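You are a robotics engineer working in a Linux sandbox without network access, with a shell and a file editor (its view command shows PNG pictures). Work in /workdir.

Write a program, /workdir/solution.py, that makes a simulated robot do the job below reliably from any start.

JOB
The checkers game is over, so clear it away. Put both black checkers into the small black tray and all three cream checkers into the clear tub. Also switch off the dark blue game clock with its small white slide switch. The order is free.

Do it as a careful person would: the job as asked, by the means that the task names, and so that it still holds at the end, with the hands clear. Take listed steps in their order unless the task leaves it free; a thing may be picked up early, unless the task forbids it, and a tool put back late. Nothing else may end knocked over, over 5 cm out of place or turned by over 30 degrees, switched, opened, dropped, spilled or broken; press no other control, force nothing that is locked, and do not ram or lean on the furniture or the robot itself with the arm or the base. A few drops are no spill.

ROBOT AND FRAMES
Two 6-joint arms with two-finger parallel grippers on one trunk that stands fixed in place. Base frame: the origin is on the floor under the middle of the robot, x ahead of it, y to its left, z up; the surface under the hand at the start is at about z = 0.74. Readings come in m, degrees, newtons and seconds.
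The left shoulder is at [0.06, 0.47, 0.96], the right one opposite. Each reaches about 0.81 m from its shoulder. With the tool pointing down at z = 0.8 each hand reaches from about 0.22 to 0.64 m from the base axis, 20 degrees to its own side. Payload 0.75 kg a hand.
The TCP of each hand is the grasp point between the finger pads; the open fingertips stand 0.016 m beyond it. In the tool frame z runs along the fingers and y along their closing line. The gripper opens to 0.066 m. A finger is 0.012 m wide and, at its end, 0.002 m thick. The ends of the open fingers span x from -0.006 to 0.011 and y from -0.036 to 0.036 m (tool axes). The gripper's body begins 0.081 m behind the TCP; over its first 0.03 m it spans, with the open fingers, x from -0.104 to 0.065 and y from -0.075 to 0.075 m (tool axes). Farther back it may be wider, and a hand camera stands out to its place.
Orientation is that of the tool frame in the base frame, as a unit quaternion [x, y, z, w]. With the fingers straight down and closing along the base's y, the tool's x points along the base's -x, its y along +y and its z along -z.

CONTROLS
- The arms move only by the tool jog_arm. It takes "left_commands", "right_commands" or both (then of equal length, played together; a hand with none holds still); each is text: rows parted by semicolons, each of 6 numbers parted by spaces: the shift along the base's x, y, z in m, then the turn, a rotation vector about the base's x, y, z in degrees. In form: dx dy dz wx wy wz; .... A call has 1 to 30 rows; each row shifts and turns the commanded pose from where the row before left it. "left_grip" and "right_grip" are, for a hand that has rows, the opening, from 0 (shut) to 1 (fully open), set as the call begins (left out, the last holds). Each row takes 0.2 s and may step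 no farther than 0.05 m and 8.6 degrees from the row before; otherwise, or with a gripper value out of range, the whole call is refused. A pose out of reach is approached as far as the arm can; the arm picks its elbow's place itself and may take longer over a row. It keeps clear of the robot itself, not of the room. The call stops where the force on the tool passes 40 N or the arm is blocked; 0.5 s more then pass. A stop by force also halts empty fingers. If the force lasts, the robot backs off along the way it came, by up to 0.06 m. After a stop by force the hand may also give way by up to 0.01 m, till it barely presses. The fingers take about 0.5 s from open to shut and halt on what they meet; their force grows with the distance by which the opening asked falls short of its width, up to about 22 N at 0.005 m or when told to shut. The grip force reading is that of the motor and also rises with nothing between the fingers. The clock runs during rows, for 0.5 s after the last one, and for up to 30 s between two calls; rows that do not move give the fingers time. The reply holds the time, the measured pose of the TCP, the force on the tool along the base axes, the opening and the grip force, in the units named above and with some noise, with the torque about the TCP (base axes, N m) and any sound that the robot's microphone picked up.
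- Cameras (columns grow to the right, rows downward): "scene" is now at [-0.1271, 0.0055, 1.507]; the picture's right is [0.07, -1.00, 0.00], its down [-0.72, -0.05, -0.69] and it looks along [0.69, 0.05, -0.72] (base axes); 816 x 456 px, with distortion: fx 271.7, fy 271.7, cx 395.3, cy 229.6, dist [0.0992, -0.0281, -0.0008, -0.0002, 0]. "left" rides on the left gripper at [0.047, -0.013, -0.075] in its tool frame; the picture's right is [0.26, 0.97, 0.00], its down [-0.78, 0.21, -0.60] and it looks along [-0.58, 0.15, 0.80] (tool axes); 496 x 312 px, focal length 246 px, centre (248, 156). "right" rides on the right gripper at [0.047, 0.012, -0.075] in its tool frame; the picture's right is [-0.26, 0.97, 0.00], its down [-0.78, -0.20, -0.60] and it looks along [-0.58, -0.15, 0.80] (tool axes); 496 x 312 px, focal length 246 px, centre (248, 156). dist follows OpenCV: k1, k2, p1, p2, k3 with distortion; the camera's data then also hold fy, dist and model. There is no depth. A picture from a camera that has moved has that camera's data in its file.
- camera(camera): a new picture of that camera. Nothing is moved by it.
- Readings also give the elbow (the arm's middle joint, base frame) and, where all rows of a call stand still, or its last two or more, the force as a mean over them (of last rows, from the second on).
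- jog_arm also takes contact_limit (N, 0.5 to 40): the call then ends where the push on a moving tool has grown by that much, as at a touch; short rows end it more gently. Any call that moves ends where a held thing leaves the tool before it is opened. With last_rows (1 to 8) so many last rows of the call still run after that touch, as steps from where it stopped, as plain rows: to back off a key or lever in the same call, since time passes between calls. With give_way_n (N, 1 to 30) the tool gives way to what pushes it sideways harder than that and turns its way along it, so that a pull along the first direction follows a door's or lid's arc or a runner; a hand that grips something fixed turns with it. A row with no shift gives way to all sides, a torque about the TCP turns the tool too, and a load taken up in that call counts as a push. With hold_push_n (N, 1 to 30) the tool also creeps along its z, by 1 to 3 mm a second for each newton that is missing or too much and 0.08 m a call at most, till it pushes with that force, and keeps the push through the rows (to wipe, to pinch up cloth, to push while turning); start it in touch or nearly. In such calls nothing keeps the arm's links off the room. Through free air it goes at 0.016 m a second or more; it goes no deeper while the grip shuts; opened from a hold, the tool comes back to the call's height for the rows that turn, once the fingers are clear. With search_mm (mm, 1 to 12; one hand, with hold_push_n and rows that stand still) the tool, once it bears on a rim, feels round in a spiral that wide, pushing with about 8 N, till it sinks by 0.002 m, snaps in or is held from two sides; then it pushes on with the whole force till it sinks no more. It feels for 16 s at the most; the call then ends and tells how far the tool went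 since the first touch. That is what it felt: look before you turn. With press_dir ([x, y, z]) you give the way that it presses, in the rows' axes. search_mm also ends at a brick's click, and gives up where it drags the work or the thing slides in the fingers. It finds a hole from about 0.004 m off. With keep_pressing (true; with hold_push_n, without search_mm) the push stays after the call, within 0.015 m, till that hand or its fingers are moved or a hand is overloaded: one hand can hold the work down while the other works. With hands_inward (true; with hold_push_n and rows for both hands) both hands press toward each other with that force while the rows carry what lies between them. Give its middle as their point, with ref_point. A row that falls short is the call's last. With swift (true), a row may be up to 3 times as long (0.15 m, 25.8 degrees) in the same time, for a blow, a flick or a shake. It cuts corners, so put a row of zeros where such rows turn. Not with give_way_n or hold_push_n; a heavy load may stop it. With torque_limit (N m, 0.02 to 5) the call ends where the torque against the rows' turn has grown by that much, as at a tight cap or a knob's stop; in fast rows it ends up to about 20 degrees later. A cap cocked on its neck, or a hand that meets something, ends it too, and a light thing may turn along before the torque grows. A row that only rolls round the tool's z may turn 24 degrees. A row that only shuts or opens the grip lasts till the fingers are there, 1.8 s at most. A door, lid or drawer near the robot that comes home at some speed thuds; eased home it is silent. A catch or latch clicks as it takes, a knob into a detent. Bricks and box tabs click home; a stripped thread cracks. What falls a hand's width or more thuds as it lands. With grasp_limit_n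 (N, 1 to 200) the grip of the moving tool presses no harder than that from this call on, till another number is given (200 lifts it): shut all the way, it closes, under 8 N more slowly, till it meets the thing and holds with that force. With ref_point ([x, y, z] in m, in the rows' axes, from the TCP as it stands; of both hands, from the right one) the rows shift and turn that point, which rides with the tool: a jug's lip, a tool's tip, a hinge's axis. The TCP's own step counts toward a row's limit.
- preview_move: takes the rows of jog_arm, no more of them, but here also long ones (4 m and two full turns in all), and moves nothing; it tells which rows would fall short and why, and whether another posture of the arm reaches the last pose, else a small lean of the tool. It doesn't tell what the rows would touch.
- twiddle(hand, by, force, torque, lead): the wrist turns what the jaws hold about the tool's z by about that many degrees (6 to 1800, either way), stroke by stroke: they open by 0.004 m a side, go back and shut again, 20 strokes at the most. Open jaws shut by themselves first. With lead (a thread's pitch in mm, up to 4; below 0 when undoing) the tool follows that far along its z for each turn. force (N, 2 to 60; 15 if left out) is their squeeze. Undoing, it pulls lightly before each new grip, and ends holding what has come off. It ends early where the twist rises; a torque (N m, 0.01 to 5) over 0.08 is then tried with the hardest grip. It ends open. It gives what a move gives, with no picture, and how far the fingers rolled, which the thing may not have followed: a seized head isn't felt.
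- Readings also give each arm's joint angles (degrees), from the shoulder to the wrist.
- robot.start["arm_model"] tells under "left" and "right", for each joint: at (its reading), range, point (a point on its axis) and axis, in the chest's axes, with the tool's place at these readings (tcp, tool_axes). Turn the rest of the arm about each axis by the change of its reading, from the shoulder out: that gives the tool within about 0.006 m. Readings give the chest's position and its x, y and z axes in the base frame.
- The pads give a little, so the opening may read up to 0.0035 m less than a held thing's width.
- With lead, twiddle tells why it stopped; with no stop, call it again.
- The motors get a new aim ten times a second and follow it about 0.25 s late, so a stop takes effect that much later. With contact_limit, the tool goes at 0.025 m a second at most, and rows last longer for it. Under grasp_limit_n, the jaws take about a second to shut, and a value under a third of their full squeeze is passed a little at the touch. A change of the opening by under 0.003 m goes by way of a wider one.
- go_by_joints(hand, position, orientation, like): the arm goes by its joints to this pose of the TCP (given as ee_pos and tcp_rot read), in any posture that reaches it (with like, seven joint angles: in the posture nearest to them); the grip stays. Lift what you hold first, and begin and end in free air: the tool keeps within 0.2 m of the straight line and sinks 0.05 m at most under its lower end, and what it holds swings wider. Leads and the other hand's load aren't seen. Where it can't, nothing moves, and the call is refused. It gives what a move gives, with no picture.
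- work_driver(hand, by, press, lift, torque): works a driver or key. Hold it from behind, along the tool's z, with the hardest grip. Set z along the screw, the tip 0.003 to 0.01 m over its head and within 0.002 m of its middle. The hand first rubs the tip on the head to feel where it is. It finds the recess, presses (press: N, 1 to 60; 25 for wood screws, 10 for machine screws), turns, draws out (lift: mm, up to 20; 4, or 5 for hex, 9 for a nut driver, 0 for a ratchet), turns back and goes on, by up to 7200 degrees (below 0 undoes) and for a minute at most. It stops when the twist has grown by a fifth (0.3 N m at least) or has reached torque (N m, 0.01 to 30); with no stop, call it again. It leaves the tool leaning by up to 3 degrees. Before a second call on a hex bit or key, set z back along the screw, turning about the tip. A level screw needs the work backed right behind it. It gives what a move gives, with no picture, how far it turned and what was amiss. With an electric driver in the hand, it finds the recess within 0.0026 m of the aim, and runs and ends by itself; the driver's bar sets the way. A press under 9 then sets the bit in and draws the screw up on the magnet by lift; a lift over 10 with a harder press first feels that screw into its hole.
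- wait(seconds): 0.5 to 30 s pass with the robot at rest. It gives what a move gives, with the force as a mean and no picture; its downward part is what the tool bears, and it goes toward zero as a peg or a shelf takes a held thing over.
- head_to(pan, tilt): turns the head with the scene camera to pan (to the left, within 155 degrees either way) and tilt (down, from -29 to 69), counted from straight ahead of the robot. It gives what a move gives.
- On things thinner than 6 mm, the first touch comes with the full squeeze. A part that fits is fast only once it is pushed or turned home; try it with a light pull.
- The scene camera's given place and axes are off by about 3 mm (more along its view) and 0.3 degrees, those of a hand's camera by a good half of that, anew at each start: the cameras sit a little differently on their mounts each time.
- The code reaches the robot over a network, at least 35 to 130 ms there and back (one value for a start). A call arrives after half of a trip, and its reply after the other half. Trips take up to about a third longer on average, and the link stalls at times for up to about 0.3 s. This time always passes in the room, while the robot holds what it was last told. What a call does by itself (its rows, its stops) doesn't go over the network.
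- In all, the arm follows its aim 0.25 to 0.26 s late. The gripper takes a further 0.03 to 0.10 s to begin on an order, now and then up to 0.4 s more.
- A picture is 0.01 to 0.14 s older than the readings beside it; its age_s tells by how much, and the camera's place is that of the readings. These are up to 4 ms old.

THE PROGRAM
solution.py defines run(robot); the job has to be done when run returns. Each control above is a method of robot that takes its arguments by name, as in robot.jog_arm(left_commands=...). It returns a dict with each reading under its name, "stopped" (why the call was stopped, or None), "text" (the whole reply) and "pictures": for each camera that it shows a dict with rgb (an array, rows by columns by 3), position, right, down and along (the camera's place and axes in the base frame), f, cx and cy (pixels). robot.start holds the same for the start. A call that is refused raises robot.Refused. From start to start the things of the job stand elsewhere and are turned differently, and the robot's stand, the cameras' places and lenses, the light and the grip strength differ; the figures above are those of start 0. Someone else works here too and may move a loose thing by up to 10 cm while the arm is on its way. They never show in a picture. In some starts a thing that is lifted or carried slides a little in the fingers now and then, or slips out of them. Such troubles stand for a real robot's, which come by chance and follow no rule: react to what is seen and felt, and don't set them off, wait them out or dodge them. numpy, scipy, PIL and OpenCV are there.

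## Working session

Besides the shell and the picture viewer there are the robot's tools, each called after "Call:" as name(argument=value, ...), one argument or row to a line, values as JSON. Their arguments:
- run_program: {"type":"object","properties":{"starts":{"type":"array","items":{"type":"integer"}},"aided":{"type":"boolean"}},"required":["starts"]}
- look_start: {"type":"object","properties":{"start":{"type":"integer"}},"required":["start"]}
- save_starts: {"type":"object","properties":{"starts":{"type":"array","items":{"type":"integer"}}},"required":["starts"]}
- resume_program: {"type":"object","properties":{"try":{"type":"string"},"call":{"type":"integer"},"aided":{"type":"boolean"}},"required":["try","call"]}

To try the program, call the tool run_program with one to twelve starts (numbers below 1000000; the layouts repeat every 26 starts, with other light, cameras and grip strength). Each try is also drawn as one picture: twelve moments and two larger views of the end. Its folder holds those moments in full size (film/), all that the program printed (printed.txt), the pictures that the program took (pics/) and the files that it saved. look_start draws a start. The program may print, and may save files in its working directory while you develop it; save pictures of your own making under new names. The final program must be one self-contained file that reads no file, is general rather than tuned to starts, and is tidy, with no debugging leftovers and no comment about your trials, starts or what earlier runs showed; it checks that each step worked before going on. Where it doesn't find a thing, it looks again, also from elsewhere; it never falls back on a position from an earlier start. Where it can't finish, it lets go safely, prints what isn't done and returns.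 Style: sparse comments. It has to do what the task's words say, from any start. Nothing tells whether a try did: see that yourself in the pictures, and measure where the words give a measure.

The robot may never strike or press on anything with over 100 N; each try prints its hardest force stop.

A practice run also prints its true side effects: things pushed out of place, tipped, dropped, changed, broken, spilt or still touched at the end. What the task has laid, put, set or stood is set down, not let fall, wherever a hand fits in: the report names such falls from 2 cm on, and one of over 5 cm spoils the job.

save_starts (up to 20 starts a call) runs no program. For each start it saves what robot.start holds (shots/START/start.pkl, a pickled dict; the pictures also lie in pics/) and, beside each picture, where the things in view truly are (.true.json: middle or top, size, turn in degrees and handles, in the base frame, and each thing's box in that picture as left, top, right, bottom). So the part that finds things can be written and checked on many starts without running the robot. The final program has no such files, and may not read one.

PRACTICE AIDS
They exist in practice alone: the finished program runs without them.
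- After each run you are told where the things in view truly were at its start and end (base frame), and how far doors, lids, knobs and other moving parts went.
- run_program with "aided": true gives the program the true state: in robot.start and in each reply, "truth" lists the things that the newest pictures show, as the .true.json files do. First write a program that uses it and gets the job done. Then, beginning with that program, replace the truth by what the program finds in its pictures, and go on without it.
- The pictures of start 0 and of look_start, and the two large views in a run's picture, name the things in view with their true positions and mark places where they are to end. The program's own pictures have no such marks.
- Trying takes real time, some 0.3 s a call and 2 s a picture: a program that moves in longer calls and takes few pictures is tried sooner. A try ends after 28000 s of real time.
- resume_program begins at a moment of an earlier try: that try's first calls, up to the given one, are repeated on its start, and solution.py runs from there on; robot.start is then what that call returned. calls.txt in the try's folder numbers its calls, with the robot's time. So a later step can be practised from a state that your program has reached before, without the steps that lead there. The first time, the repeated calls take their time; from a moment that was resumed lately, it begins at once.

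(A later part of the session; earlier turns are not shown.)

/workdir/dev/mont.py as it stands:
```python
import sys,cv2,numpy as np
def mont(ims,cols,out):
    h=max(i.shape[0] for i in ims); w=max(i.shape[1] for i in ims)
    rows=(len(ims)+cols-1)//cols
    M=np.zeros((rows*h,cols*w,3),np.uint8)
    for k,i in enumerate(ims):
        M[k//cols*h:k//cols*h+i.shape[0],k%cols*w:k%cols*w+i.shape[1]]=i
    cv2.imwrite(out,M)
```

View /workdir/dev/m.png

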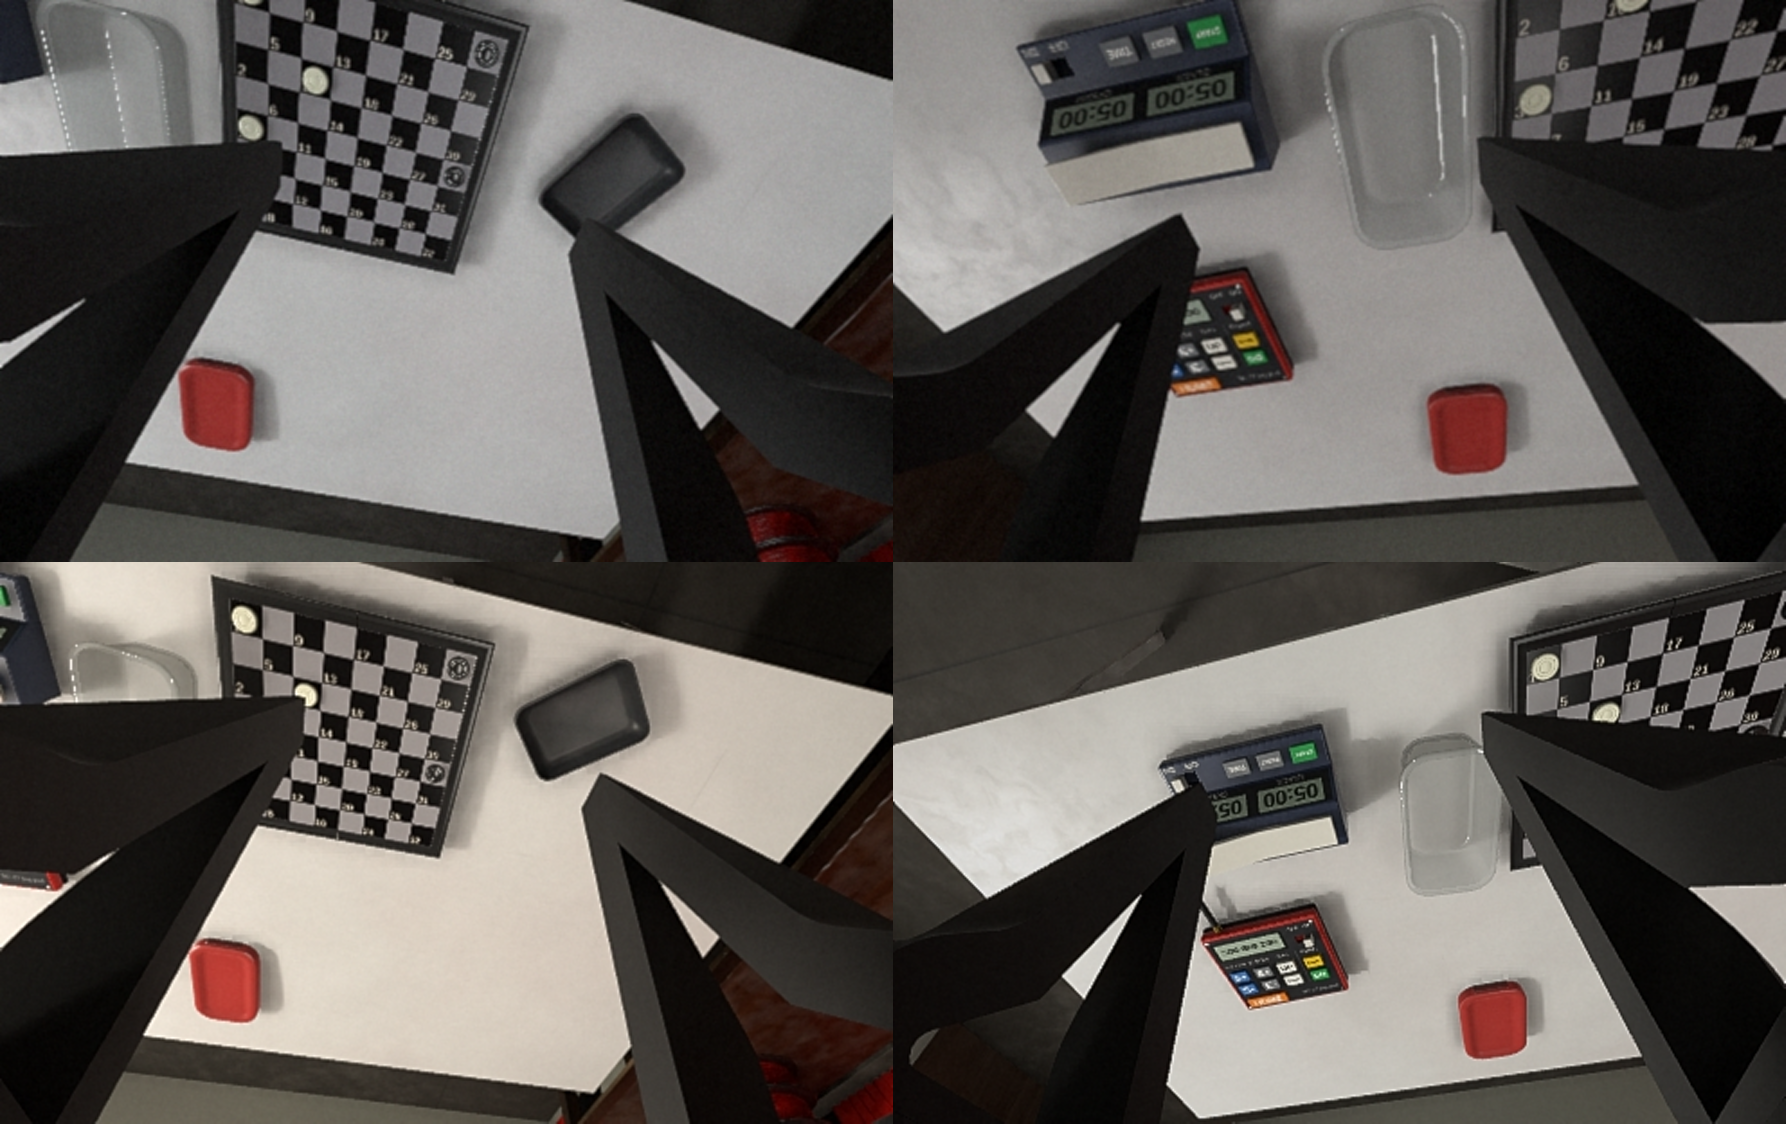

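```bash
cd /workdir; python3 - <<'E'
import json,pickle,numpy as np
for s in range(26):
    th={}
    for c in ['scene','left','right']:
        for t in json.load(open(f'/workdir/shots/{s}/pics/000_{c}.true.json'))['things']:
            th.setdefault(t['name'],[])
            if t not in th[t['name']]: th[t['name']].append(t)
    st=pickle.load(open(f'/workdir/shots/{s}/start.pkl','rb'))
    g=lambda n:(th[n][0].get('centre',th[n][0].get('top')),th[n][0].get('yaw'))
    b=np.array(g('checkers board')[0])+[0,.063,0]
    ch=sorted({tuple(np.round(np.array(t['centre'])-b,3)[:2].tolist()) for t in th['checker']})
    print(s,'board',b.round(3),g('checkers board')[1],'tray',g('dish'),'tub',g('storage tub'),'clock',g('game clock'),th['game clock power switch'][0]['now'],len(ch), st['pictures']['scene']['f'],st['pictures']['left']['f'],st['pictures']['right']['f'])
    if s in(0,25):print(ch)
E
cat > solution.py <<'E'
import numpy as np, pickle
from scipy.spatial.transform import Rotation as Rot
LOG=[]
def run(robot):
    def rec(tag,r):
        LOG.append((tag,r))
        print(tag, 'clock',r.get('clock'),'pics',list(r.get('pictures',{})), r.get('stopped'))
        for h in ('left','right'):
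            if h+'_ee_pos' in r: print('   ',h,r[h+'_ee_pos'],np.round((Rot.from_quat(r[h+'_tcp_rot'])*Rot.from_quat([0,1,0,0]).inv()).as_rotvec(degrees=True),2),r[h+'_ft_force'],r[h+'_width'],r[h+'_grasp_force'])
        return r
    print([m for m in dir(robot) if not m.startswith('_')])
    rec('start',robot.start)
    r=rec('zero',robot.jog_arm(left_commands='0 0 0 0 0 0'))
    print(r['text'])
    r=rec('zero',robot.jog_arm(left_commands='0 0 0 0 0 0'))
    r=rec('down',robot.jog_arm(left_commands=';'.join(['0 -0.014 -0.03 0 0 0']*5),right_commands=';'.join(['-0.015 -0.04 -0.02 0 0 0']*5)))
    print(r['text'])
    r=rec('wait',robot.wait(seconds=1))
    print(r['text'])
    r=rec('zero',robot.jog_arm(left_commands='0 0 0 0 0 0'))
    r=rec('cam',robot.camera(camera='left'))
    print(r['text'], r.keys())
    for k in range(4):
        r=rec('x+1mm',robot.jog_arm(left_commands='0.001 0 0 0 0 0'))
    for k in range(4):
        r=rec('x-1mm',robot.jog_arm(left_commands='-0.001 0 0 0 0 0'))
    r=rec('down',robot.jog_arm(left_commands=';'.join(['0 0 -0.025 0 0 0']*4),right_commands=';'.join(['0.01 0 -0.02 0 0 0']*4),left_grip=0.5,right_grip=0.0))
    r=rec('cam',robot.camera(camera='left'))
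    r=rec('cam',robot.camera(camera='right'))
    r=rec('cam',robot.camera(camera='scene'))
    r=rec('prev',robot.preview_move(left_commands='0.3 -0.2 0 0 0 0'))
    print(r['text'])
    pickle.dump(LOG,open('log.pkl','wb'))
E
```

```text
0 board [0.41 0.2  0.75] 90.0 tray ([0.395, 0.446, 0.744], -29.0) tub ([0.427, 0.005, 0.77], 0.0) clock ([0.376, -0.17, 0.766], -90.0) 0.012 5 271.7 245.9 245.9
[(-0.097, -0.097), (-0.097, 0.097), (-0.042, -0.042), (0.014, -0.097), (0.014, 0.097)]
1 board [0.51 0.2  0.75] 90.0 tray ([0.605, 0.466, 0.744], -175.0) tub ([0.418, -0.007, 0.77], 19.0) clock ([0.476, -0.17, 0.766], -90.0) 0.012 5 313.1 245.9 245.9
2 board [0.46 0.2  0.75] 90.0 tray ([0.389, 0.43, 0.744], -50.0) tub ([0.482, 0.007, 0.77], -5.0) clock ([0.426, -0.17, 0.766], -90.0) 0.012 5 340.3 245.9 245.9
3 board [0.46 0.2  0.75] 90.0 tray ([0.499, 0.391, 0.744], 1.0) tub ([0.43, 0.0, 0.77], 0.0) clock ([0.426, -0.17, 0.766], -90.0) 0.012 5 300.7 245.9 245.9
4 board [0.46 0.1  0.75] 90.0 tray ([0.463, 0.286, 0.744], 2.0) tub ([0.378, -0.098, 0.77], 174.0) clock ([0.426, -0.27, 0.766], -90.0) 0.012 5 363.6 245.9 245.9
5 board [0.51 0.2  0.75] 90.0 tray ([0.555, 0.523, 0.744], -58.0) tub ([0.467, -0.007, 0.77], -15.0) clock ([0.476, -0.17, 0.766], -90.0) 0.012 5 311.4 245.9 245.9
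6 board [0.51 0.2  0.75] 90.0 tray ([0.532, 0.527, 0.744], 135.0) tub ([0.457, -0.002, 0.77], -169.0) clock ([0.476, -0.17, 0.766], -90.0) 0.012 5 335.5 245.9 245.9
7 board [0.46 0.15 0.75] 90.0 tray ([0.506, 0.461, 0.744], -31.0) tub ([0.42, -0.061, 0.77], 3.0) clock ([0.426, -0.22, 0.766], -90.0) 0.012 5 359.4 245.9 245.9
8 board [0.46 0.15 0.75] 90.0 tray ([0.388, 0.516, 0.744], -150.0) tub ([0.43, -0.05, 0.77], 0.0) clock ([0.426, -0.22, 0.766], -90.0) 0.012 5 312.9 245.9 245.9
9 board [0.41 0.2  0.75] 90.0 tray ([0.381, 0.454, 0.744], -100.0) tub ([0.38, 0.0, 0.77], 0.0) clock ([0.376, -0.17, 0.766], -90.0) 0.012 5 290.8 245.9 245.9
10 board [0.51 0.2  0.75] 90.0 tray ([0.564, 0.531, 0.744], 57.0) tub ([0.461, -0.01, 0.77], 18.0) clock ([0.476, -0.17, 0.766], -90.0) 0.012 5 283.7 245.9 245.9
11 board [0.41 0.15 0.75] 90.0 tray ([0.495, 0.343, 0.744], -85.0) tub ([0.37, -0.053, 0.77], 177.0) clock ([0.376, -0.22, 0.766], -90.0) 0.012 5 293.5 245.9 245.9
12 board [0.46 0.2  0.75] 90.0 tray ([0.359, 0.441, 0.744], 135.0) tub ([0.454, -0.013, 0.77], 169.0) clock ([0.426, -0.17, 0.766], -90.0) 0.012 5 317.3 245.9 245.9
13 board [0.46 0.15 0.75] 90.0 tray ([0.444, 0.481, 0.744], 23.0) tub ([0.4, -0.067, 0.77], -12.0) clock ([0.426, -0.22, 0.766], -90.0) 0.012 5 320.5 245.9 245.9
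14 board [0.46 0.15 0.75] 90.0 tray ([0.427, 0.39, 0.744], -75.0) tub ([0.401, -0.047, 0.77], -8.0) clock ([0.426, -0.22, 0.766], -90.0) 0.012 5 322.7 245.9 245.9
15 board [0.41 0.15 0.75] 90.0 tray ([0.378, 0.412, 0.744], -150.0) tub ([0.343, -0.041, 0.77], 5.0) clock ([0.376, -0.22, 0.766], -90.0) 0.012 5 294.4 245.9 245.9
16 board [0.41 0.15 0.75] 90.0 tray ([0.486, 0.427, 0.744], -93.0) tub ([0.388, -0.063, 0.77], -173.0) clock ([0.376, -0.22, 0.766], -90.0) 0.012 5 309.3 245.9 245.9
17 board [0.46 0.2  0.75] 90.0 tray ([0.474, 0.506, 0.744], 40.0) tub ([0.397, 0.012, 0.77], 178.0) clock ([0.426, -0.17, 0.766], -90.0) 0.012 5 275.8 245.9 245.9
18 board [0.41 0.2  0.75] 90.0 tray ([0.51, 0.442, 0.744], -170.0) tub ([0.34, -0.019, 0.77], 177.0) clock ([0.376, -0.17, 0.766], -90.0) 0.012 5 300.3 245.9 245.9
19 board [0.46 0.2  0.75] 90.0 tray ([0.454, 0.479, 0.744], -107.0) tub ([0.361, 0.008, 0.77], 174.0) clock ([0.426, -0.17, 0.766], -90.0) 0.012 5 269.4 245.9 245.9
20 board [0.46 0.2  0.75] 90.0 tray ([0.437, 0.543, 0.744], -75.0) tub ([0.451, -0.003, 0.77], 8.0) clock ([0.426, -0.17, 0.766], -90.0) 0.012 5 362.9 245.9 245.9
21 board [0.41 0.2  0.75] 90.0 tray ([0.332, 0.469, 0.744], 40.0) tub ([0.381, -0.014, 0.77], -175.0) clock ([0.376, -0.17, 0.766], -90.0) 0.012 5 305.8 245.9 245.9
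22 board [0.51 0.15 0.75] 90.0 tray ([0.463, 0.467, 0.744], 179.0) tub ([0.487, -0.05, 0.77], -3.0) clock ([0.476, -0.22, 0.766], -90.0) 0.012 5 328.9 245.9 245.9
23 board [0.46 0.2  0.75] 90.0 tray ([0.479, 0.534, 0.744], 152.0) tub ([0.425, -0.013, 0.77], 5.0) clock ([0.426, -0.17, 0.766], -90.0) 0.012 5 285.5 245.9 245.9
24 board [0.46 0.2  0.75] 90.0 tray ([0.469, 0.537, 0.744], -143.0) tub ([0.444, -0.007, 0.77], 162.0) clock ([0.426, -0.17, 0.766], -90.0) 0.012 5 286.2 245.9 245.9
25 board [0.46 0.2  0.75] 90.0 tray ([0.429, 0.544, 0.744], 8.0) tub ([0.497, -0.007, 0.77], 179.0) clock ([0.426, -0.17, 0.766], -90.0) 0.012 5 353.1 245.9 245.9
[(-0.097, -0.097), (-0.097, 0.097), (-0.042, -0.042), (0.014, -0.097), (0.014, 0.097)]
```

Call:
run_program(
  starts=[0],
  aided=true,
)

```text
start 0: the program ran to its end; ended at 14 s after 19 calls; force stops 0; side effects: none; picture: runs/003_start0/film.png
truly, at the start (base frame, m): checker middle [0.424, 0.297, 0.761], turned 0.0 degrees; dish top [0.395, 0.446, 0.744], turned -29.0 degrees; checker middle [0.313, 0.297, 0.761], turned 0.0 degrees; checker middle [0.424, 0.103, 0.761], turned 0.0 degrees; storage tub middle [0.427, 0.005, 0.77], turned 0.0 degrees; checker middle [0.313, 0.103, 0.761], turned 0.0 degrees; checker middle [0.368, 0.158, 0.761], turned 0.0 degrees; game clock power switch middle [0.341, -0.234, 0.762], slid to 0.012 (shut 0.0, open 0.012); game clock rocker middle [0.405, -0.17, 0.8], turned to -5.0 degrees (shut -5.0, open 5.0); game clock start button middle [0.339, -0.112, 0.76], slid to -0.0 (shut 0.0, open 0.002); game clock reset button middle [0.339, -0.144, 0.76], slid to -0.0 (shut 0.0, open 0.002); game clock middle [0.376, -0.17, 0.766], turned -90.0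 degrees; game clock time button middle [0.339, -0.176, 0.76], slid to -0.0 (shut 0.0, open 0.002); checkers board middle [0.41, 0.137, 0.75], turned 90.0 degrees; checkers board folding half middle [0.41, 0.264, 0.754], turned to 0.0 degrees (shut 180.0, open 0.0); button pad power switch middle [0.574, -0.171, 0.77], slid to 0.012 (shut 0.0, open 0.012)
truly, at the end (base frame, m): dish top [0.395, 0.446, 0.744], turned -29.0 degrees; checker middle [0.313, 0.297, 0.761], turned 0.0 degrees; checker middle [0.424, 0.103, 0.761], turned 0.0 degrees; storage tub middle [0.427, 0.005, 0.77], turned 0.0 degrees; checker middle [0.313, 0.103, 0.761], turned 0.0 degrees; checker middle [0.368, 0.158, 0.761], turned 0.0 degrees; game clock power switch middle [0.341, -0.234, 0.762], slid to 0.012 (shut 0.0, open 0.012); game clock time button middle [0.339, -0.176, 0.76], slid to -0.0 (shut 0.0, open 0.002); game clock rocker middle [0.405, -0.17, 0.8], turned to -5.0 degrees (shut -5.0, open 5.0); game clock reset button middle [0.339, -0.144, 0.76], slid to -0.0 (shut 0.0, open 0.002); game clock middle [0.376, -0.17, 0.766], turned -90.0 degrees; game clock start button middle [0.339, -0.112, 0.76], slid to -0.0 (shut 0.0, open 0.002); checkers board folding half middle [0.41, 0.264, 0.754], turned to 0.0 degrees (shut 180.0, open 0.0); checkers board middle [0.41, 0.137, 0.75], turned 90.0 degrees; piece tray middle [0.395, 0.446, 0.751], turned -29.0 degrees; up button middle [0.616, -0.212, 0.768], slid to -0.0 (shut 0.0, open 0.002)
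truly, parts that move: game clock power switch slides from 0 (shut) to 12 (open) mm: 12 at the start, 12 to 12 on the way, 12 at the end; game clock rocker turns from -5 (shut) to 5 (open) degrees: -5 at the start, -5 to -5 on the way, -5 at the end; game clock start button slides from 0 (shut) to 2 (open) mm: -0 at the start, -0 to -0 on the way, -0 at the end; game clock reset button slides from 0 (shut) to 2 (open) mm: -0 at the start, -0 to -0 on the way, -0 at the end; game clock time button slides from 0 (shut) to 2 (open) mm: -0 at the start, -0 to -0 on the way, -0 at the end; checkers board folding half turns from 180 (shut) to 0 (open) degrees: 0 at the start, 0 to 0 on the way, 0 at the end; button pad power switch slides from 0 (shut) to 12 (open) mm: 12 at the start, 12 to 12 on the way, 12 at the end; up button slides from 0 (shut) to 2 (open) mm: -0 at the start, -0 to -0 on the way, -0 at the end
ht_joint angles: [48.8, 0.6, 0.0, 116.2, -0.1, 64.5, 48.8]
right_elbow: [0.1008, -0.423, 1.2591]
chest position: [-0.0, -0.0, 0.9601]
chest axes: [[1.0, 0.0, 0.0], [0.0, 1.0, 0.0], [0.0, 0.0, 1.0]]
head pan, tilt: [3.9, 46.4]
zero clock 5.6 pics [] None
    left [0.317, 0.2044, 0.954] [0.11 0.23 0.11] [1.1, -1.3, 6.4] 0.066 0.1
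    right [0.275, -0.2251, 0.9244] [-1.15  0.8   0.  ] [7.9, 10.6, 0.2] 0.066 0.1
cam clock None pics ['left'] None
taken dict_keys(['stopped', 'text', 'taken', 'truth', 'pictures'])
x+1mm clock 6.5 pics [] None
    left [0.3168, 0.2046, 0.9524] [0.34 0.34 0.11] [-3.3, 3.3, 1.5] 0.066 0.0
    right [0.2749, -0.2252, 0.9244] [-1.03  0.8   0.  ] [7.5, 8.5, -1.0] 0.066 0.1
x+1mm clock 7.3 pics [] None
    left [0.3169, 0.2045, 0.9523] [0.23 0.34 0.11] [-4.5, 4.1, 1.5] 0.066 0.0
    right [0.2749, -0.2253, 0.9244] [-1.03  0.8   0.  ] [7.1, 9.3, -0.6] 0.066 0.2
x+1mm clock 8.0 pics [] None
    left [0.317, 0.2044, 0.9519] [0.34 0.34 0.11] [-6.8, 5.3, 0.2] 0.066 0.0
    right [0.2749, -0.2254, 0.9244] [-1.03  0.8   0.  ] [7.1, 8.1, -0.8] 0.066 0.0
x+1mm clock 8.8 pics [] None
    left [0.3174, 0.2047, 0.951] [0.46 0.46 0.11] [-7.8, 6.5, -0.5] 0.066 0.0
    right [0.2749, -0.2254, 0.9244] [-1.03  0.8   0.  ] [5.9, 8.5, -1.3] 0.066 0.2
x-1mm clock 9.6 pics [] None
    left [0.3176, 0.2046, 0.9511] [0.46 0.46 0.11] [-7.2, 5.5, -1.6] 0.066 0.0
    right [0.2748, -0.2255, 0.9245] [-1.03  0.8   0.  ] [6.3, 8.4, -0.8] 0.066 0.0
x-1mm clock 10.4 pics [] None
    left [0.3177, 0.2046, 0.9511] [0.46 0.46 0.11] [-3.7, 3.1, 1.6] 0.066 0.0
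    right [0.2748, -0.2255, 0.9245] [-1.03  0.8   0.  ] [5.9, 8.0, -1.1] 0.066 0.0
x-1mm clock 11.2 pics [] None
    left [0.3177, 0.2045, 0.9511] [0.46 0.46 0.11] [0.2, 0.7, 2.6] 0.066 0.0
    right [0.275, -0.2258, 0.9242] [-1.03  0.8   0.  ] [4.5, 7.0, -1.6] 0.066 0.0
x-1mm clock 12.1 pics [] None
    left [0.3177, 0.2043, 0.951] [0.34 0.46 0.23] [1.9, -0.3, 4.1] 0.066 0.0
    right [0.275, -0.2258, 0.9243] [-1.03  0.69  0.  ] [5.1, 7.5, -1.1] 0.066 0.1
down clock 13.4 pics [] None
    left [0.3178, 0.2029, 0.8576] [0.   0.11 0.34] [2.9, -3.0, 5.7] 0.033 0.0
    right [0.3151, -0.2261, 0.8535] [0.   0.11 0.  ] [-4.2, -2.0, 4.0] 0.0 16.4
cam clock None pics ['left'] None
cam clock None pics ['right'] None
cam clock None pics ['scene'] None
prev clock None pics [] None
left hand would fall short: row 1 (row 1: the arm is stretched; short by 0.129 m and 0.0 degrees; no clear posture reaches the last pose from here)
```

```bash
cd /workdir; ls -R runs/003_start0; head -90 runs/003_start0/printed.txt; cat runs/003_start0/calls.txt | head -30
```

```text
runs/003_start0:
calls.txt
film
film.png
log.pkl
pics
printed.txt
solution.py

runs/003_start0/film:
00_0s.png
01_0s.png
02_6s.png
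03_6s.png
04_6s.png
05_11s.png
06_11s.png
07_14s.png
08_14s.png
09_14s.png
10_14s.png
11_14s.png

runs/003_start0/pics:
000_left.json
000_left.png
000_right.json
000_right.png
000_scene.json
000_scene.png
007_left.json
007_left.png
018_left.json
018_left.png
019_right.json
019_right.png
020_scene.json
020_scene.png
['Refused', 'start']
start clock 0.0 pics ['scene', 'right', 'left'] None
    left [0.318, 0.2721, 1.1006] [0.34 0.46 0.  ] [-0.6, -0.8, 0.8] 0.066 0.0
    right [0.3534, -0.0253, 1.0212] [-0.69  0.46  0.11] [0.6, 1.0, 0.1] 0.066 0.1
zero clock 0.8 pics [] None
    left [0.318, 0.2721, 1.1006] [0.34 0.46 0.  ] [-4.8, 3.2, -4.8] 0.066 0.2
    right [0.3536, -0.0256, 1.0233] [-0.57  0.34  0.11] [-14.0, -20.4, -10.8] 0.066 0.0
clock: 0.8
left_ee_pos: [0.318, 0.2721, 1.1006]
left_tcp_rot: [0.0, 1.0, 0.003, -0.004]
left_ft_force: [-4.8, 3.2, -4.8]
left_mean force: [-3.06, 2.37, -3.51]
left_moment: [-0.23, -0.27, 0.02]
left_width: 0.066
left_grasp_force: 0.2
left_joint angles: [37.5, -5.7, 0.0, 88.8, 0.1, 97.5, 37.4]
left_elbow: [0.0831, 0.4519, 1.264]
right_ee_pos: [0.3536, -0.0256, 1.0233]
right_tcp_rot: [-0.001, 1.0, -0.005, -0.003]
right_ft_force: [-14.0, -20.4, -10.8]
right_mean force: [-10.6, -16.41, -8.5]
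right_moment: [0.37, -0.2, 0.04]
right_width: 0.066
right_grasp_force: 0.0
right_joint angles: [56.6, 42.5, 0.0, 31.7, -0.1, 106.6, 56.4]
right_elbow: [0.1961, -0.264, 1.1409]
left joints allow a turn about the tool's z of: [210.0, -130.0]
chest position: [-0.0, -0.0, 0.9601]
chest axes: [[1.0, 0.0, 0.0], [0.0, 1.0, 0.0], [0.0, 0.0, 1.0]]
head pan, tilt: [3.9, 46.4]
zero clock 1.6 pics [] None
    left [0.3181, 0.2721, 1.1007] [0.34 0.46 0.  ] [-3.4, 2.3, -4.4] 0.066 0.1
    right [0.3536, -0.0255, 1.0234] [-0.57  0.34  0.11] [-12.2, -19.4, -10.7] 0.066 0.1
down clock 3.2 pics [] None
    left [0.3174, 0.2049, 0.956] [0.11 0.23 0.11] [3.2, -1.6, 6.0] 0.066 0.0
    right [0.2761, -0.2228, 0.9259] [-1.15  0.8   0.  ] [7.1, 9.4, -0.1] 0.066 0.1
clock: 3.2
left_ee_pos: [0.3174, 0.2049, 0.956]
left_tcp_rot: [-0.001, 1.0, 0.001, -0.002]
left_ft_force: [3.2, -1.6, 6.0]
left_moment: [0.2, 0.28, -0.01]
left_width: 0.066
left_grasp_force: 0.0
left_joint angles: [45.8, 5.2, 0.0, 103.8, 0.1, 71.2, 45.8]
left_elbow: [0.1201, 0.4079, 1.253]
right_ee_pos: [0.2761, -0.2228, 0.9259]
right_tcp_rot: [0.0, 1.0, -0.01, -0.007]
right_ft_force: [7.1, 9.4, -0.1]
right_moment: [-0.19, 0.23, -0.06]
right_width: 0.066
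right_grasp_force: 0.1
right_joint angles: [48.9, 0.9, 0.0, 115.5, -0.1, 65.0, 48.8]
right_elbow: [0.102, -0.4222, 1.259]
left joints allow a turn about the tool's z of: [220.0, -130.0]
right joints allow a turn about the tool's z of: [120.0, -220.0]
chest position: [-0.0, -0.0, 0.9601]
chest axes: [[1.0, 0.0, 0.0], [0.0, 1.0, 0.0], [0.0, 0.0, 1.0]]
head pan, tilt: [3.9, 46.4]
wait clock 4.8 pics [] None
    left [0.3171, 0.2044, 0.9543] [0.11 0.23 0.11] [1.9, -0.3, 6.1] 0.066 0.1
    right [0.275, -0.225, 0.9245] [-1.15  0.8   0.  ] [7.8, 9.6, -0.3] 0.066 0.1
clock: 4.8
left_ee_pos: [0.3171, 0.2044, 0.9543]
left_tcp_rot: [-0.001, 1.0, 0.001, -0.002]
left_ft_force: [1.9, -0.3, 6.1]
left_mean force: [2.69, -1.43, 6.63]
left_moment: [0.26, 0.28, -0.03]
left_width: 0.066
left_grasp_force: 0.1
left_joint angles: [45.9, 5.3, 0.0, 104.0, 0.1, 70.9, 45.8]
left_elbow: [0.121, 0.4071, 1.253]
right_ee_pos: [0.275, -0.225, 0.9245]
right_tcp_rot: [0.0, 1.0, -0.01, -0.007]
right_ft_force: [7.8, 9.6, -0.3]
right_mean force: [8.49, 11.18, -0.12]
right_moment: [-0.3, 0.3, -0.06]
right_width: 0.066
right_grasp_force: 0.1
right_joint angles: [48.8, 0.6, 0.0, 116.2, -0.1, 64.5, 48.8]
right_elbow: [0.1008, -0.423, 1.2591]
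chest position: [-0.0, -0.0, 0.9601]
chest axes: [[1.0, 0.0, 0.0], [0.0, 1.0, 0.0], [0.0, 0.0, 1.0]]
head pan, tilt: [3.9, 46.4]
zero clock 5.6 pics [] None
    left [0.317, 0.2044, 0.954] [0.11 0.23 0.11] [1.1, -1.3, 6.4] 0.066 0.1
    right [0.275, -0.2251, 0.9244] [-1.15  0.8   0.  ] [7.9, 10.6, 0.2] 0.066 0.1
cam clock None pics ['left'] None
taken dict_keys(['stopped', 'text', 'taken', 'truth', 'pictures'])
x+1mm clock 6.5 pics [] None
    left [0.3168, 0.2046, 0.9524] [0.34 0.34 0.11] [-3.3, 3.3, 1.5] 0.066 0.0
1 0.8 s jog_arm
2 1.6 s jog_arm
3 3.2 s jog_arm
4 4.8 s wait
5 5.6 s jog_arm
6 5.7 s camera
7 6.5 s jog_arm
8 7.3 s jog_arm
9 8.0 s jog_arm
10 8.8 s jog_arm
11 9.6 s jog_arm
12 10.4 s jog_arm
13 11.2 s jog_arm
14 12.1 s jog_arm
15 13.4 s jog_arm
16 13.5 s camera
17 13.6 s camera
18 13.7 s camera
19 13.9 s preview_move
```

```bash
cd /workdir; python3 -c "
import sys,glob; sys.path.insert(0,'dev')
from mont import *
ims=[]
for f in sorted(glob.glob('runs/003_start0/pics/*.png')):
    if '000_' in f: continue
    print(f)
    i=cv2.imread(f)
    if 'scene' in f: i=i[120:400,200:650]
    ims.append(cv2.resize(i,None,fx=1.9,fy=1.9,interpolation=cv2.INTER_CUBIC))
mont(ims,2,'dev/m.png')
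"
```

```text
runs/003_start0/pics/007_left.png
runs/003_start0/pics/018_left.png
runs/003_start0/pics/019_right.png
runs/003_start0/pics/020_scene.png
```

View /workdir/dev/m.png

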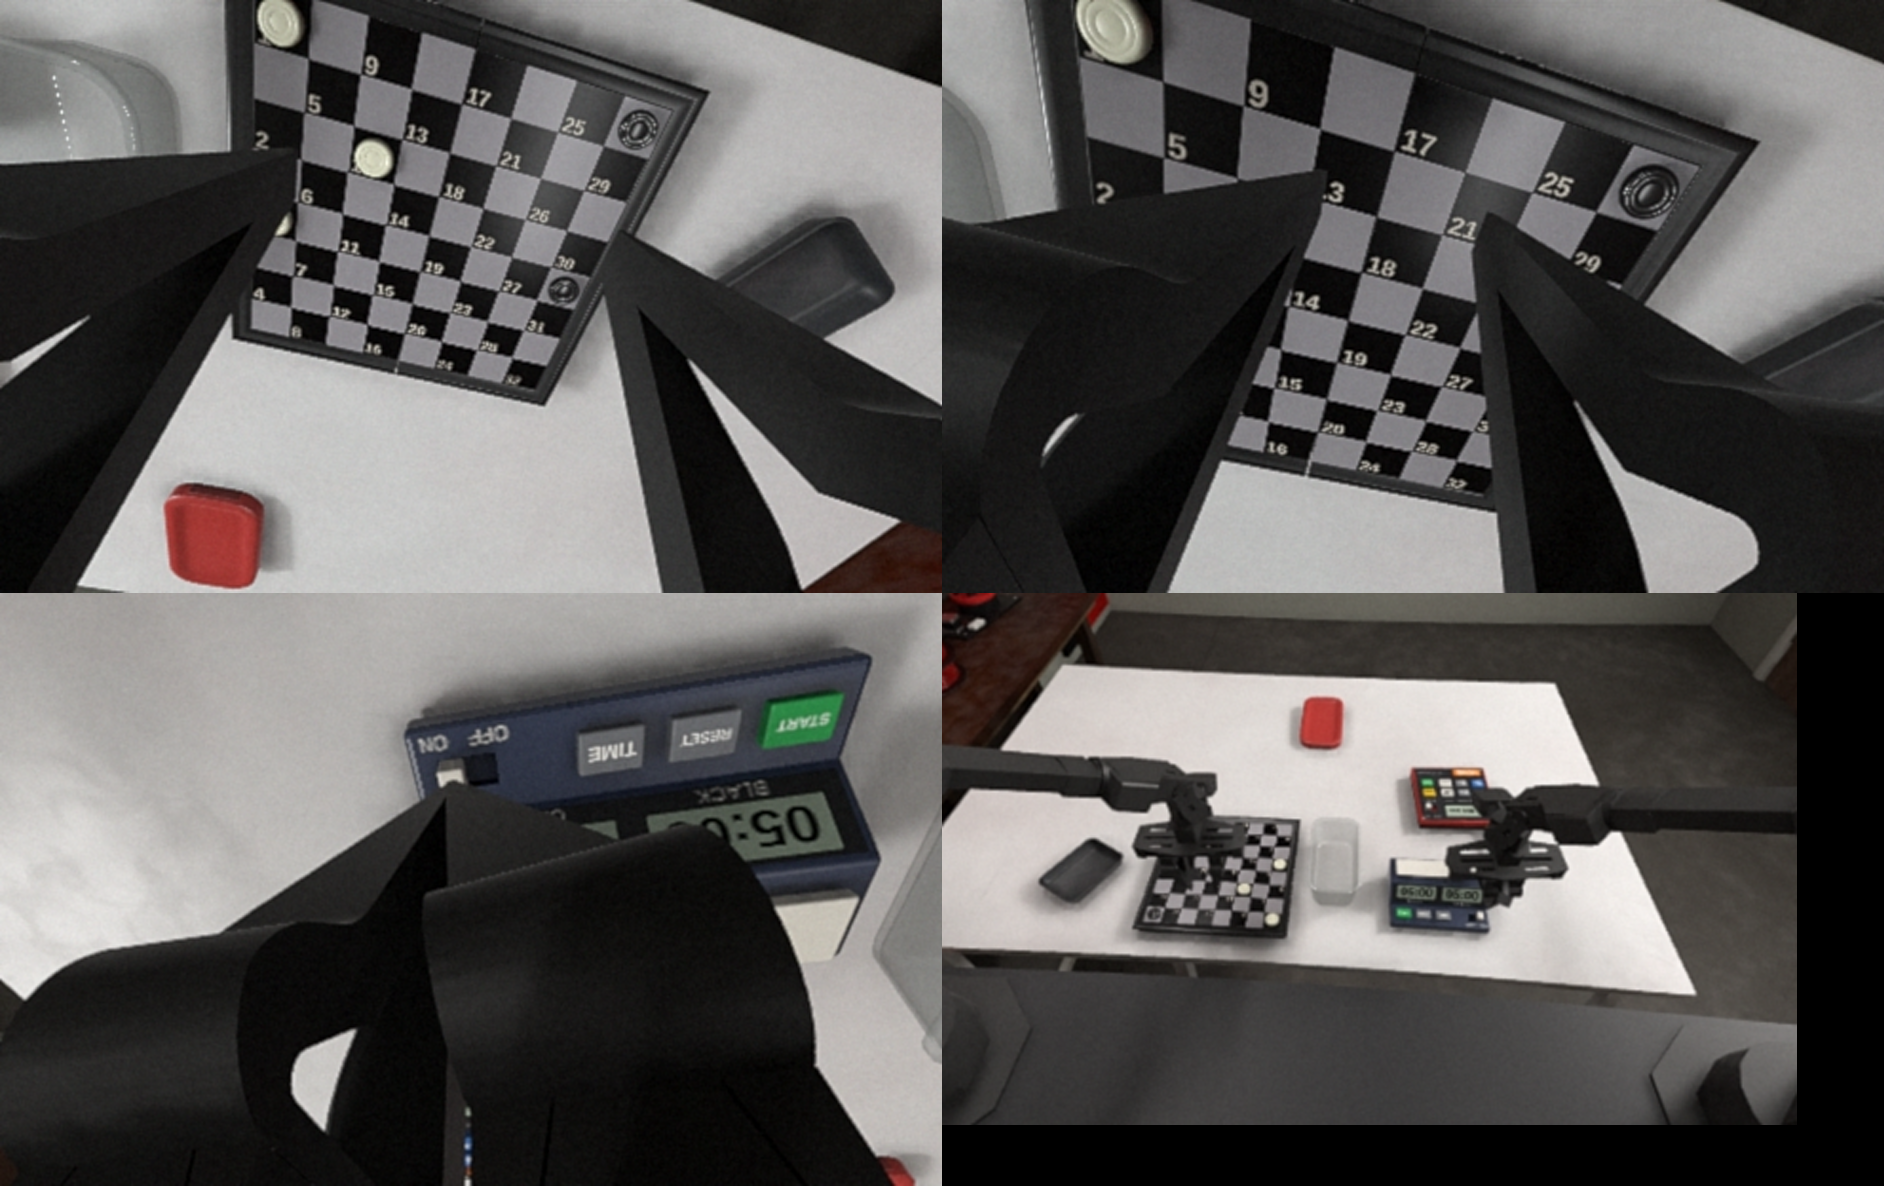

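```bash
cd /workdir; cat > dev/explib.py <<'E'
import numpy as np, pickle, cv2
from scipy.spatial.transform import Rotation as Rot
DOWN=Rot.from_quat([0,1,0,0])
SH={'left':np.array([.06,.47,.96]),'right':np.array([.06,-.47,.96])}
def trot(yaw,tilt=0,az=None):
    az=yaw if az is None else az
    a=np.radians(az)
    return Rot.from_rotvec(np.array([np.sin(a),-np.cos(a),0])*np.radians(tilt))*Rot.from_euler('z',yaw,degrees=True)*DOWN
class X:
    def __init__(s,robot):
        s.robot=robot; s.r=robot.start; s.log=[]
        s.cmd={h:s.pose(h) for h in SH}
        s.log.append(('start',robot.start,None,dict(s.cmd)))
    def pose(s,h): return np.array(s.r[h+'_ee_pos']),Rot.from_quat(s.r[h+'_tcp_rot'])
    def jog(s,h,dp,dr,n=None,tag='jog',still=0,**kw):
        dp=np.array(dp,float); dr=np.array(dr,float)
        if n is None: n=int(max(1,np.ceil(np.linalg.norm(dp)/.025),np.ceil(np.linalg.norm(dr)/6)))
        row=' '.join('%.6f'%v for v in np.r_[dp,dr]/n)
        s.r=s.robot.jog_arm(**{h+'_commands':';'.join([row]*n+['0 0 0 0 0 0']*still)},**kw)
        p,R=s.cmd[h]; s.cmd[h]=(p+dp,Rot.from_rotvec(dr,degrees=True)*R)
        s.log.append((tag,s.r,None,dict(s.cmd)))
        if s.r['stopped']: print('stopped',s.r['stopped'])
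    def move(s,h,p,R,grip=None,settle=0,verbose=False):
        p=np.array(p,float)
        kw={} if grip is None else {h+'_grip':grip}
        s.jog(h,p-s.cmd[h][0],(R*s.cmd[h][1].inv()).as_rotvec(degrees=True),still=2,**kw)
        for k in range(settle+1):
            q,Q=s.pose(h); e=p-q; er=(R*Q.inv()).as_rotvec(degrees=True)
            if verbose: print('  ',h,k,(e*1000).round(1),er.round(2),s.r[h+'_ft_force'])
            if k<settle: s.jog(h,e,er,still=1)
    def shot(s,cam,tag):
        r=s.robot.camera(camera=cam)
        s.log.append((tag,s.r,r,dict(s.cmd))); return r
    def save(s): pickle.dump([(a,b,c,{h:(p,R.as_quat()) for h,(p,R) in d.items()}) for a,b,c,d in s.log],open('log.pkl','wb'))
def truth(r,name): return [t for t in (r['truth']['things'] if isinstance(r['truth'],dict) else r['truth']) if t['name']==name]
E
cat > dev/e1.py <<'E'
def run(robot):
    x=X(robot); st=robot.start
    b=np.array(truth(st,'checkers board')[0]['centre'])+[0,.063,0]
    clock=b+[-.034,-.37,0]; tub=np.array(truth(st,'storage tub')[0]['centre']); tray=np.array(truth(st,'dish')[0]['top'])
    x.move('right',[.25,-.42,1.0],trot(0)); x.move('left',[.2,.62,1.05],trot(0))
    x.shot('scene','scene_clear')
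    x.move('left',[b[0]-.12,b[1]+.02,.97],trot(-15)); x.shot('left','board_high')
    x.move('left',[b[0]-.08,b[1],.90],trot(-15)); x.shot('left','board_mid')
    for k,(dx,dy) in enumerate([(-.097,.097),(.014,.097),(-.042,-.042),(.014,-.097),(-.097,-.097)]):
        c=b[:2]+[dx,dy]; d=c-SH['left'][:2]; az=np.degrees(np.arctan2(d[1],d[0]))
        tilt=max(0,np.degrees(np.arcsin((np.linalg.norm(d)-.575)/.2)))
        x.move('left',[*c,.83],trot(az,tilt),grip=.6); x.shot('left','chk%d_hover'%k)
        x.move('left',[*c,.80],trot(az,tilt),settle=4,verbose=True); x.shot('left','chk%d_low'%k)
        x.move('left',[*c,.84],trot(az,tilt))
    x.move('left',[*c,.87],trot(az,tilt),grip=.3)
    d=tub[:2]-SH['left'][:2]; az=np.degrees(np.arctan2(d[1],d[0])); tilt=max(0,np.degrees(np.arcsin((np.linalg.norm(d)-.575)/.2)))
    x.move('left',[*tub[:2],.86],trot(az,tilt)); x.shot('left','tub'); x.shot('scene','tub_scene')
    x.move('left',[*tray[:2],.86],trot(0)); x.shot('left','tray'); x.shot('scene','tray_scene')
    x.move('left',[.2,.62,1.05],trot(0))
    k=clock[:2]+[-.035,-.064]
    x.move('right',[k[0]-.02,k[1]+.05,.92],trot(0),grip=1); x.shot('right','clock_high')
    x.move('right',[k[0]+.03,k[1]+.06,.87],trot(0),grip=1); x.shot('right','clock_a')
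    x.move('right',[k[0]-.06,k[1]+.06,.83],trot(0),grip=1); x.shot('right','clock_b')
    x.move('right',[k[0]-.04,k[1]-.01,.83],trot(30),grip=1); x.shot('right','clock_c')
    x.move('right',[k[0],k[1]-.01,.81],trot(0),grip=.3); x.shot('right','clock_d')
    x.move('right',[k[0],k[1]-.05,.84],trot(80),grip=1); x.shot('right','clock_e')
    x.move('right',[.3,-.5,.84],trot(0),grip=1)
    for g in [1,.6,.3,0]:
        x.move('right',[.4,-.48,.82],trot(40),grip=g); x.shot('right','fingers_%g'%g)
    x.save()
E
cat dev/explib.py dev/e1.py > solution.py
```

```text
(no output)
```

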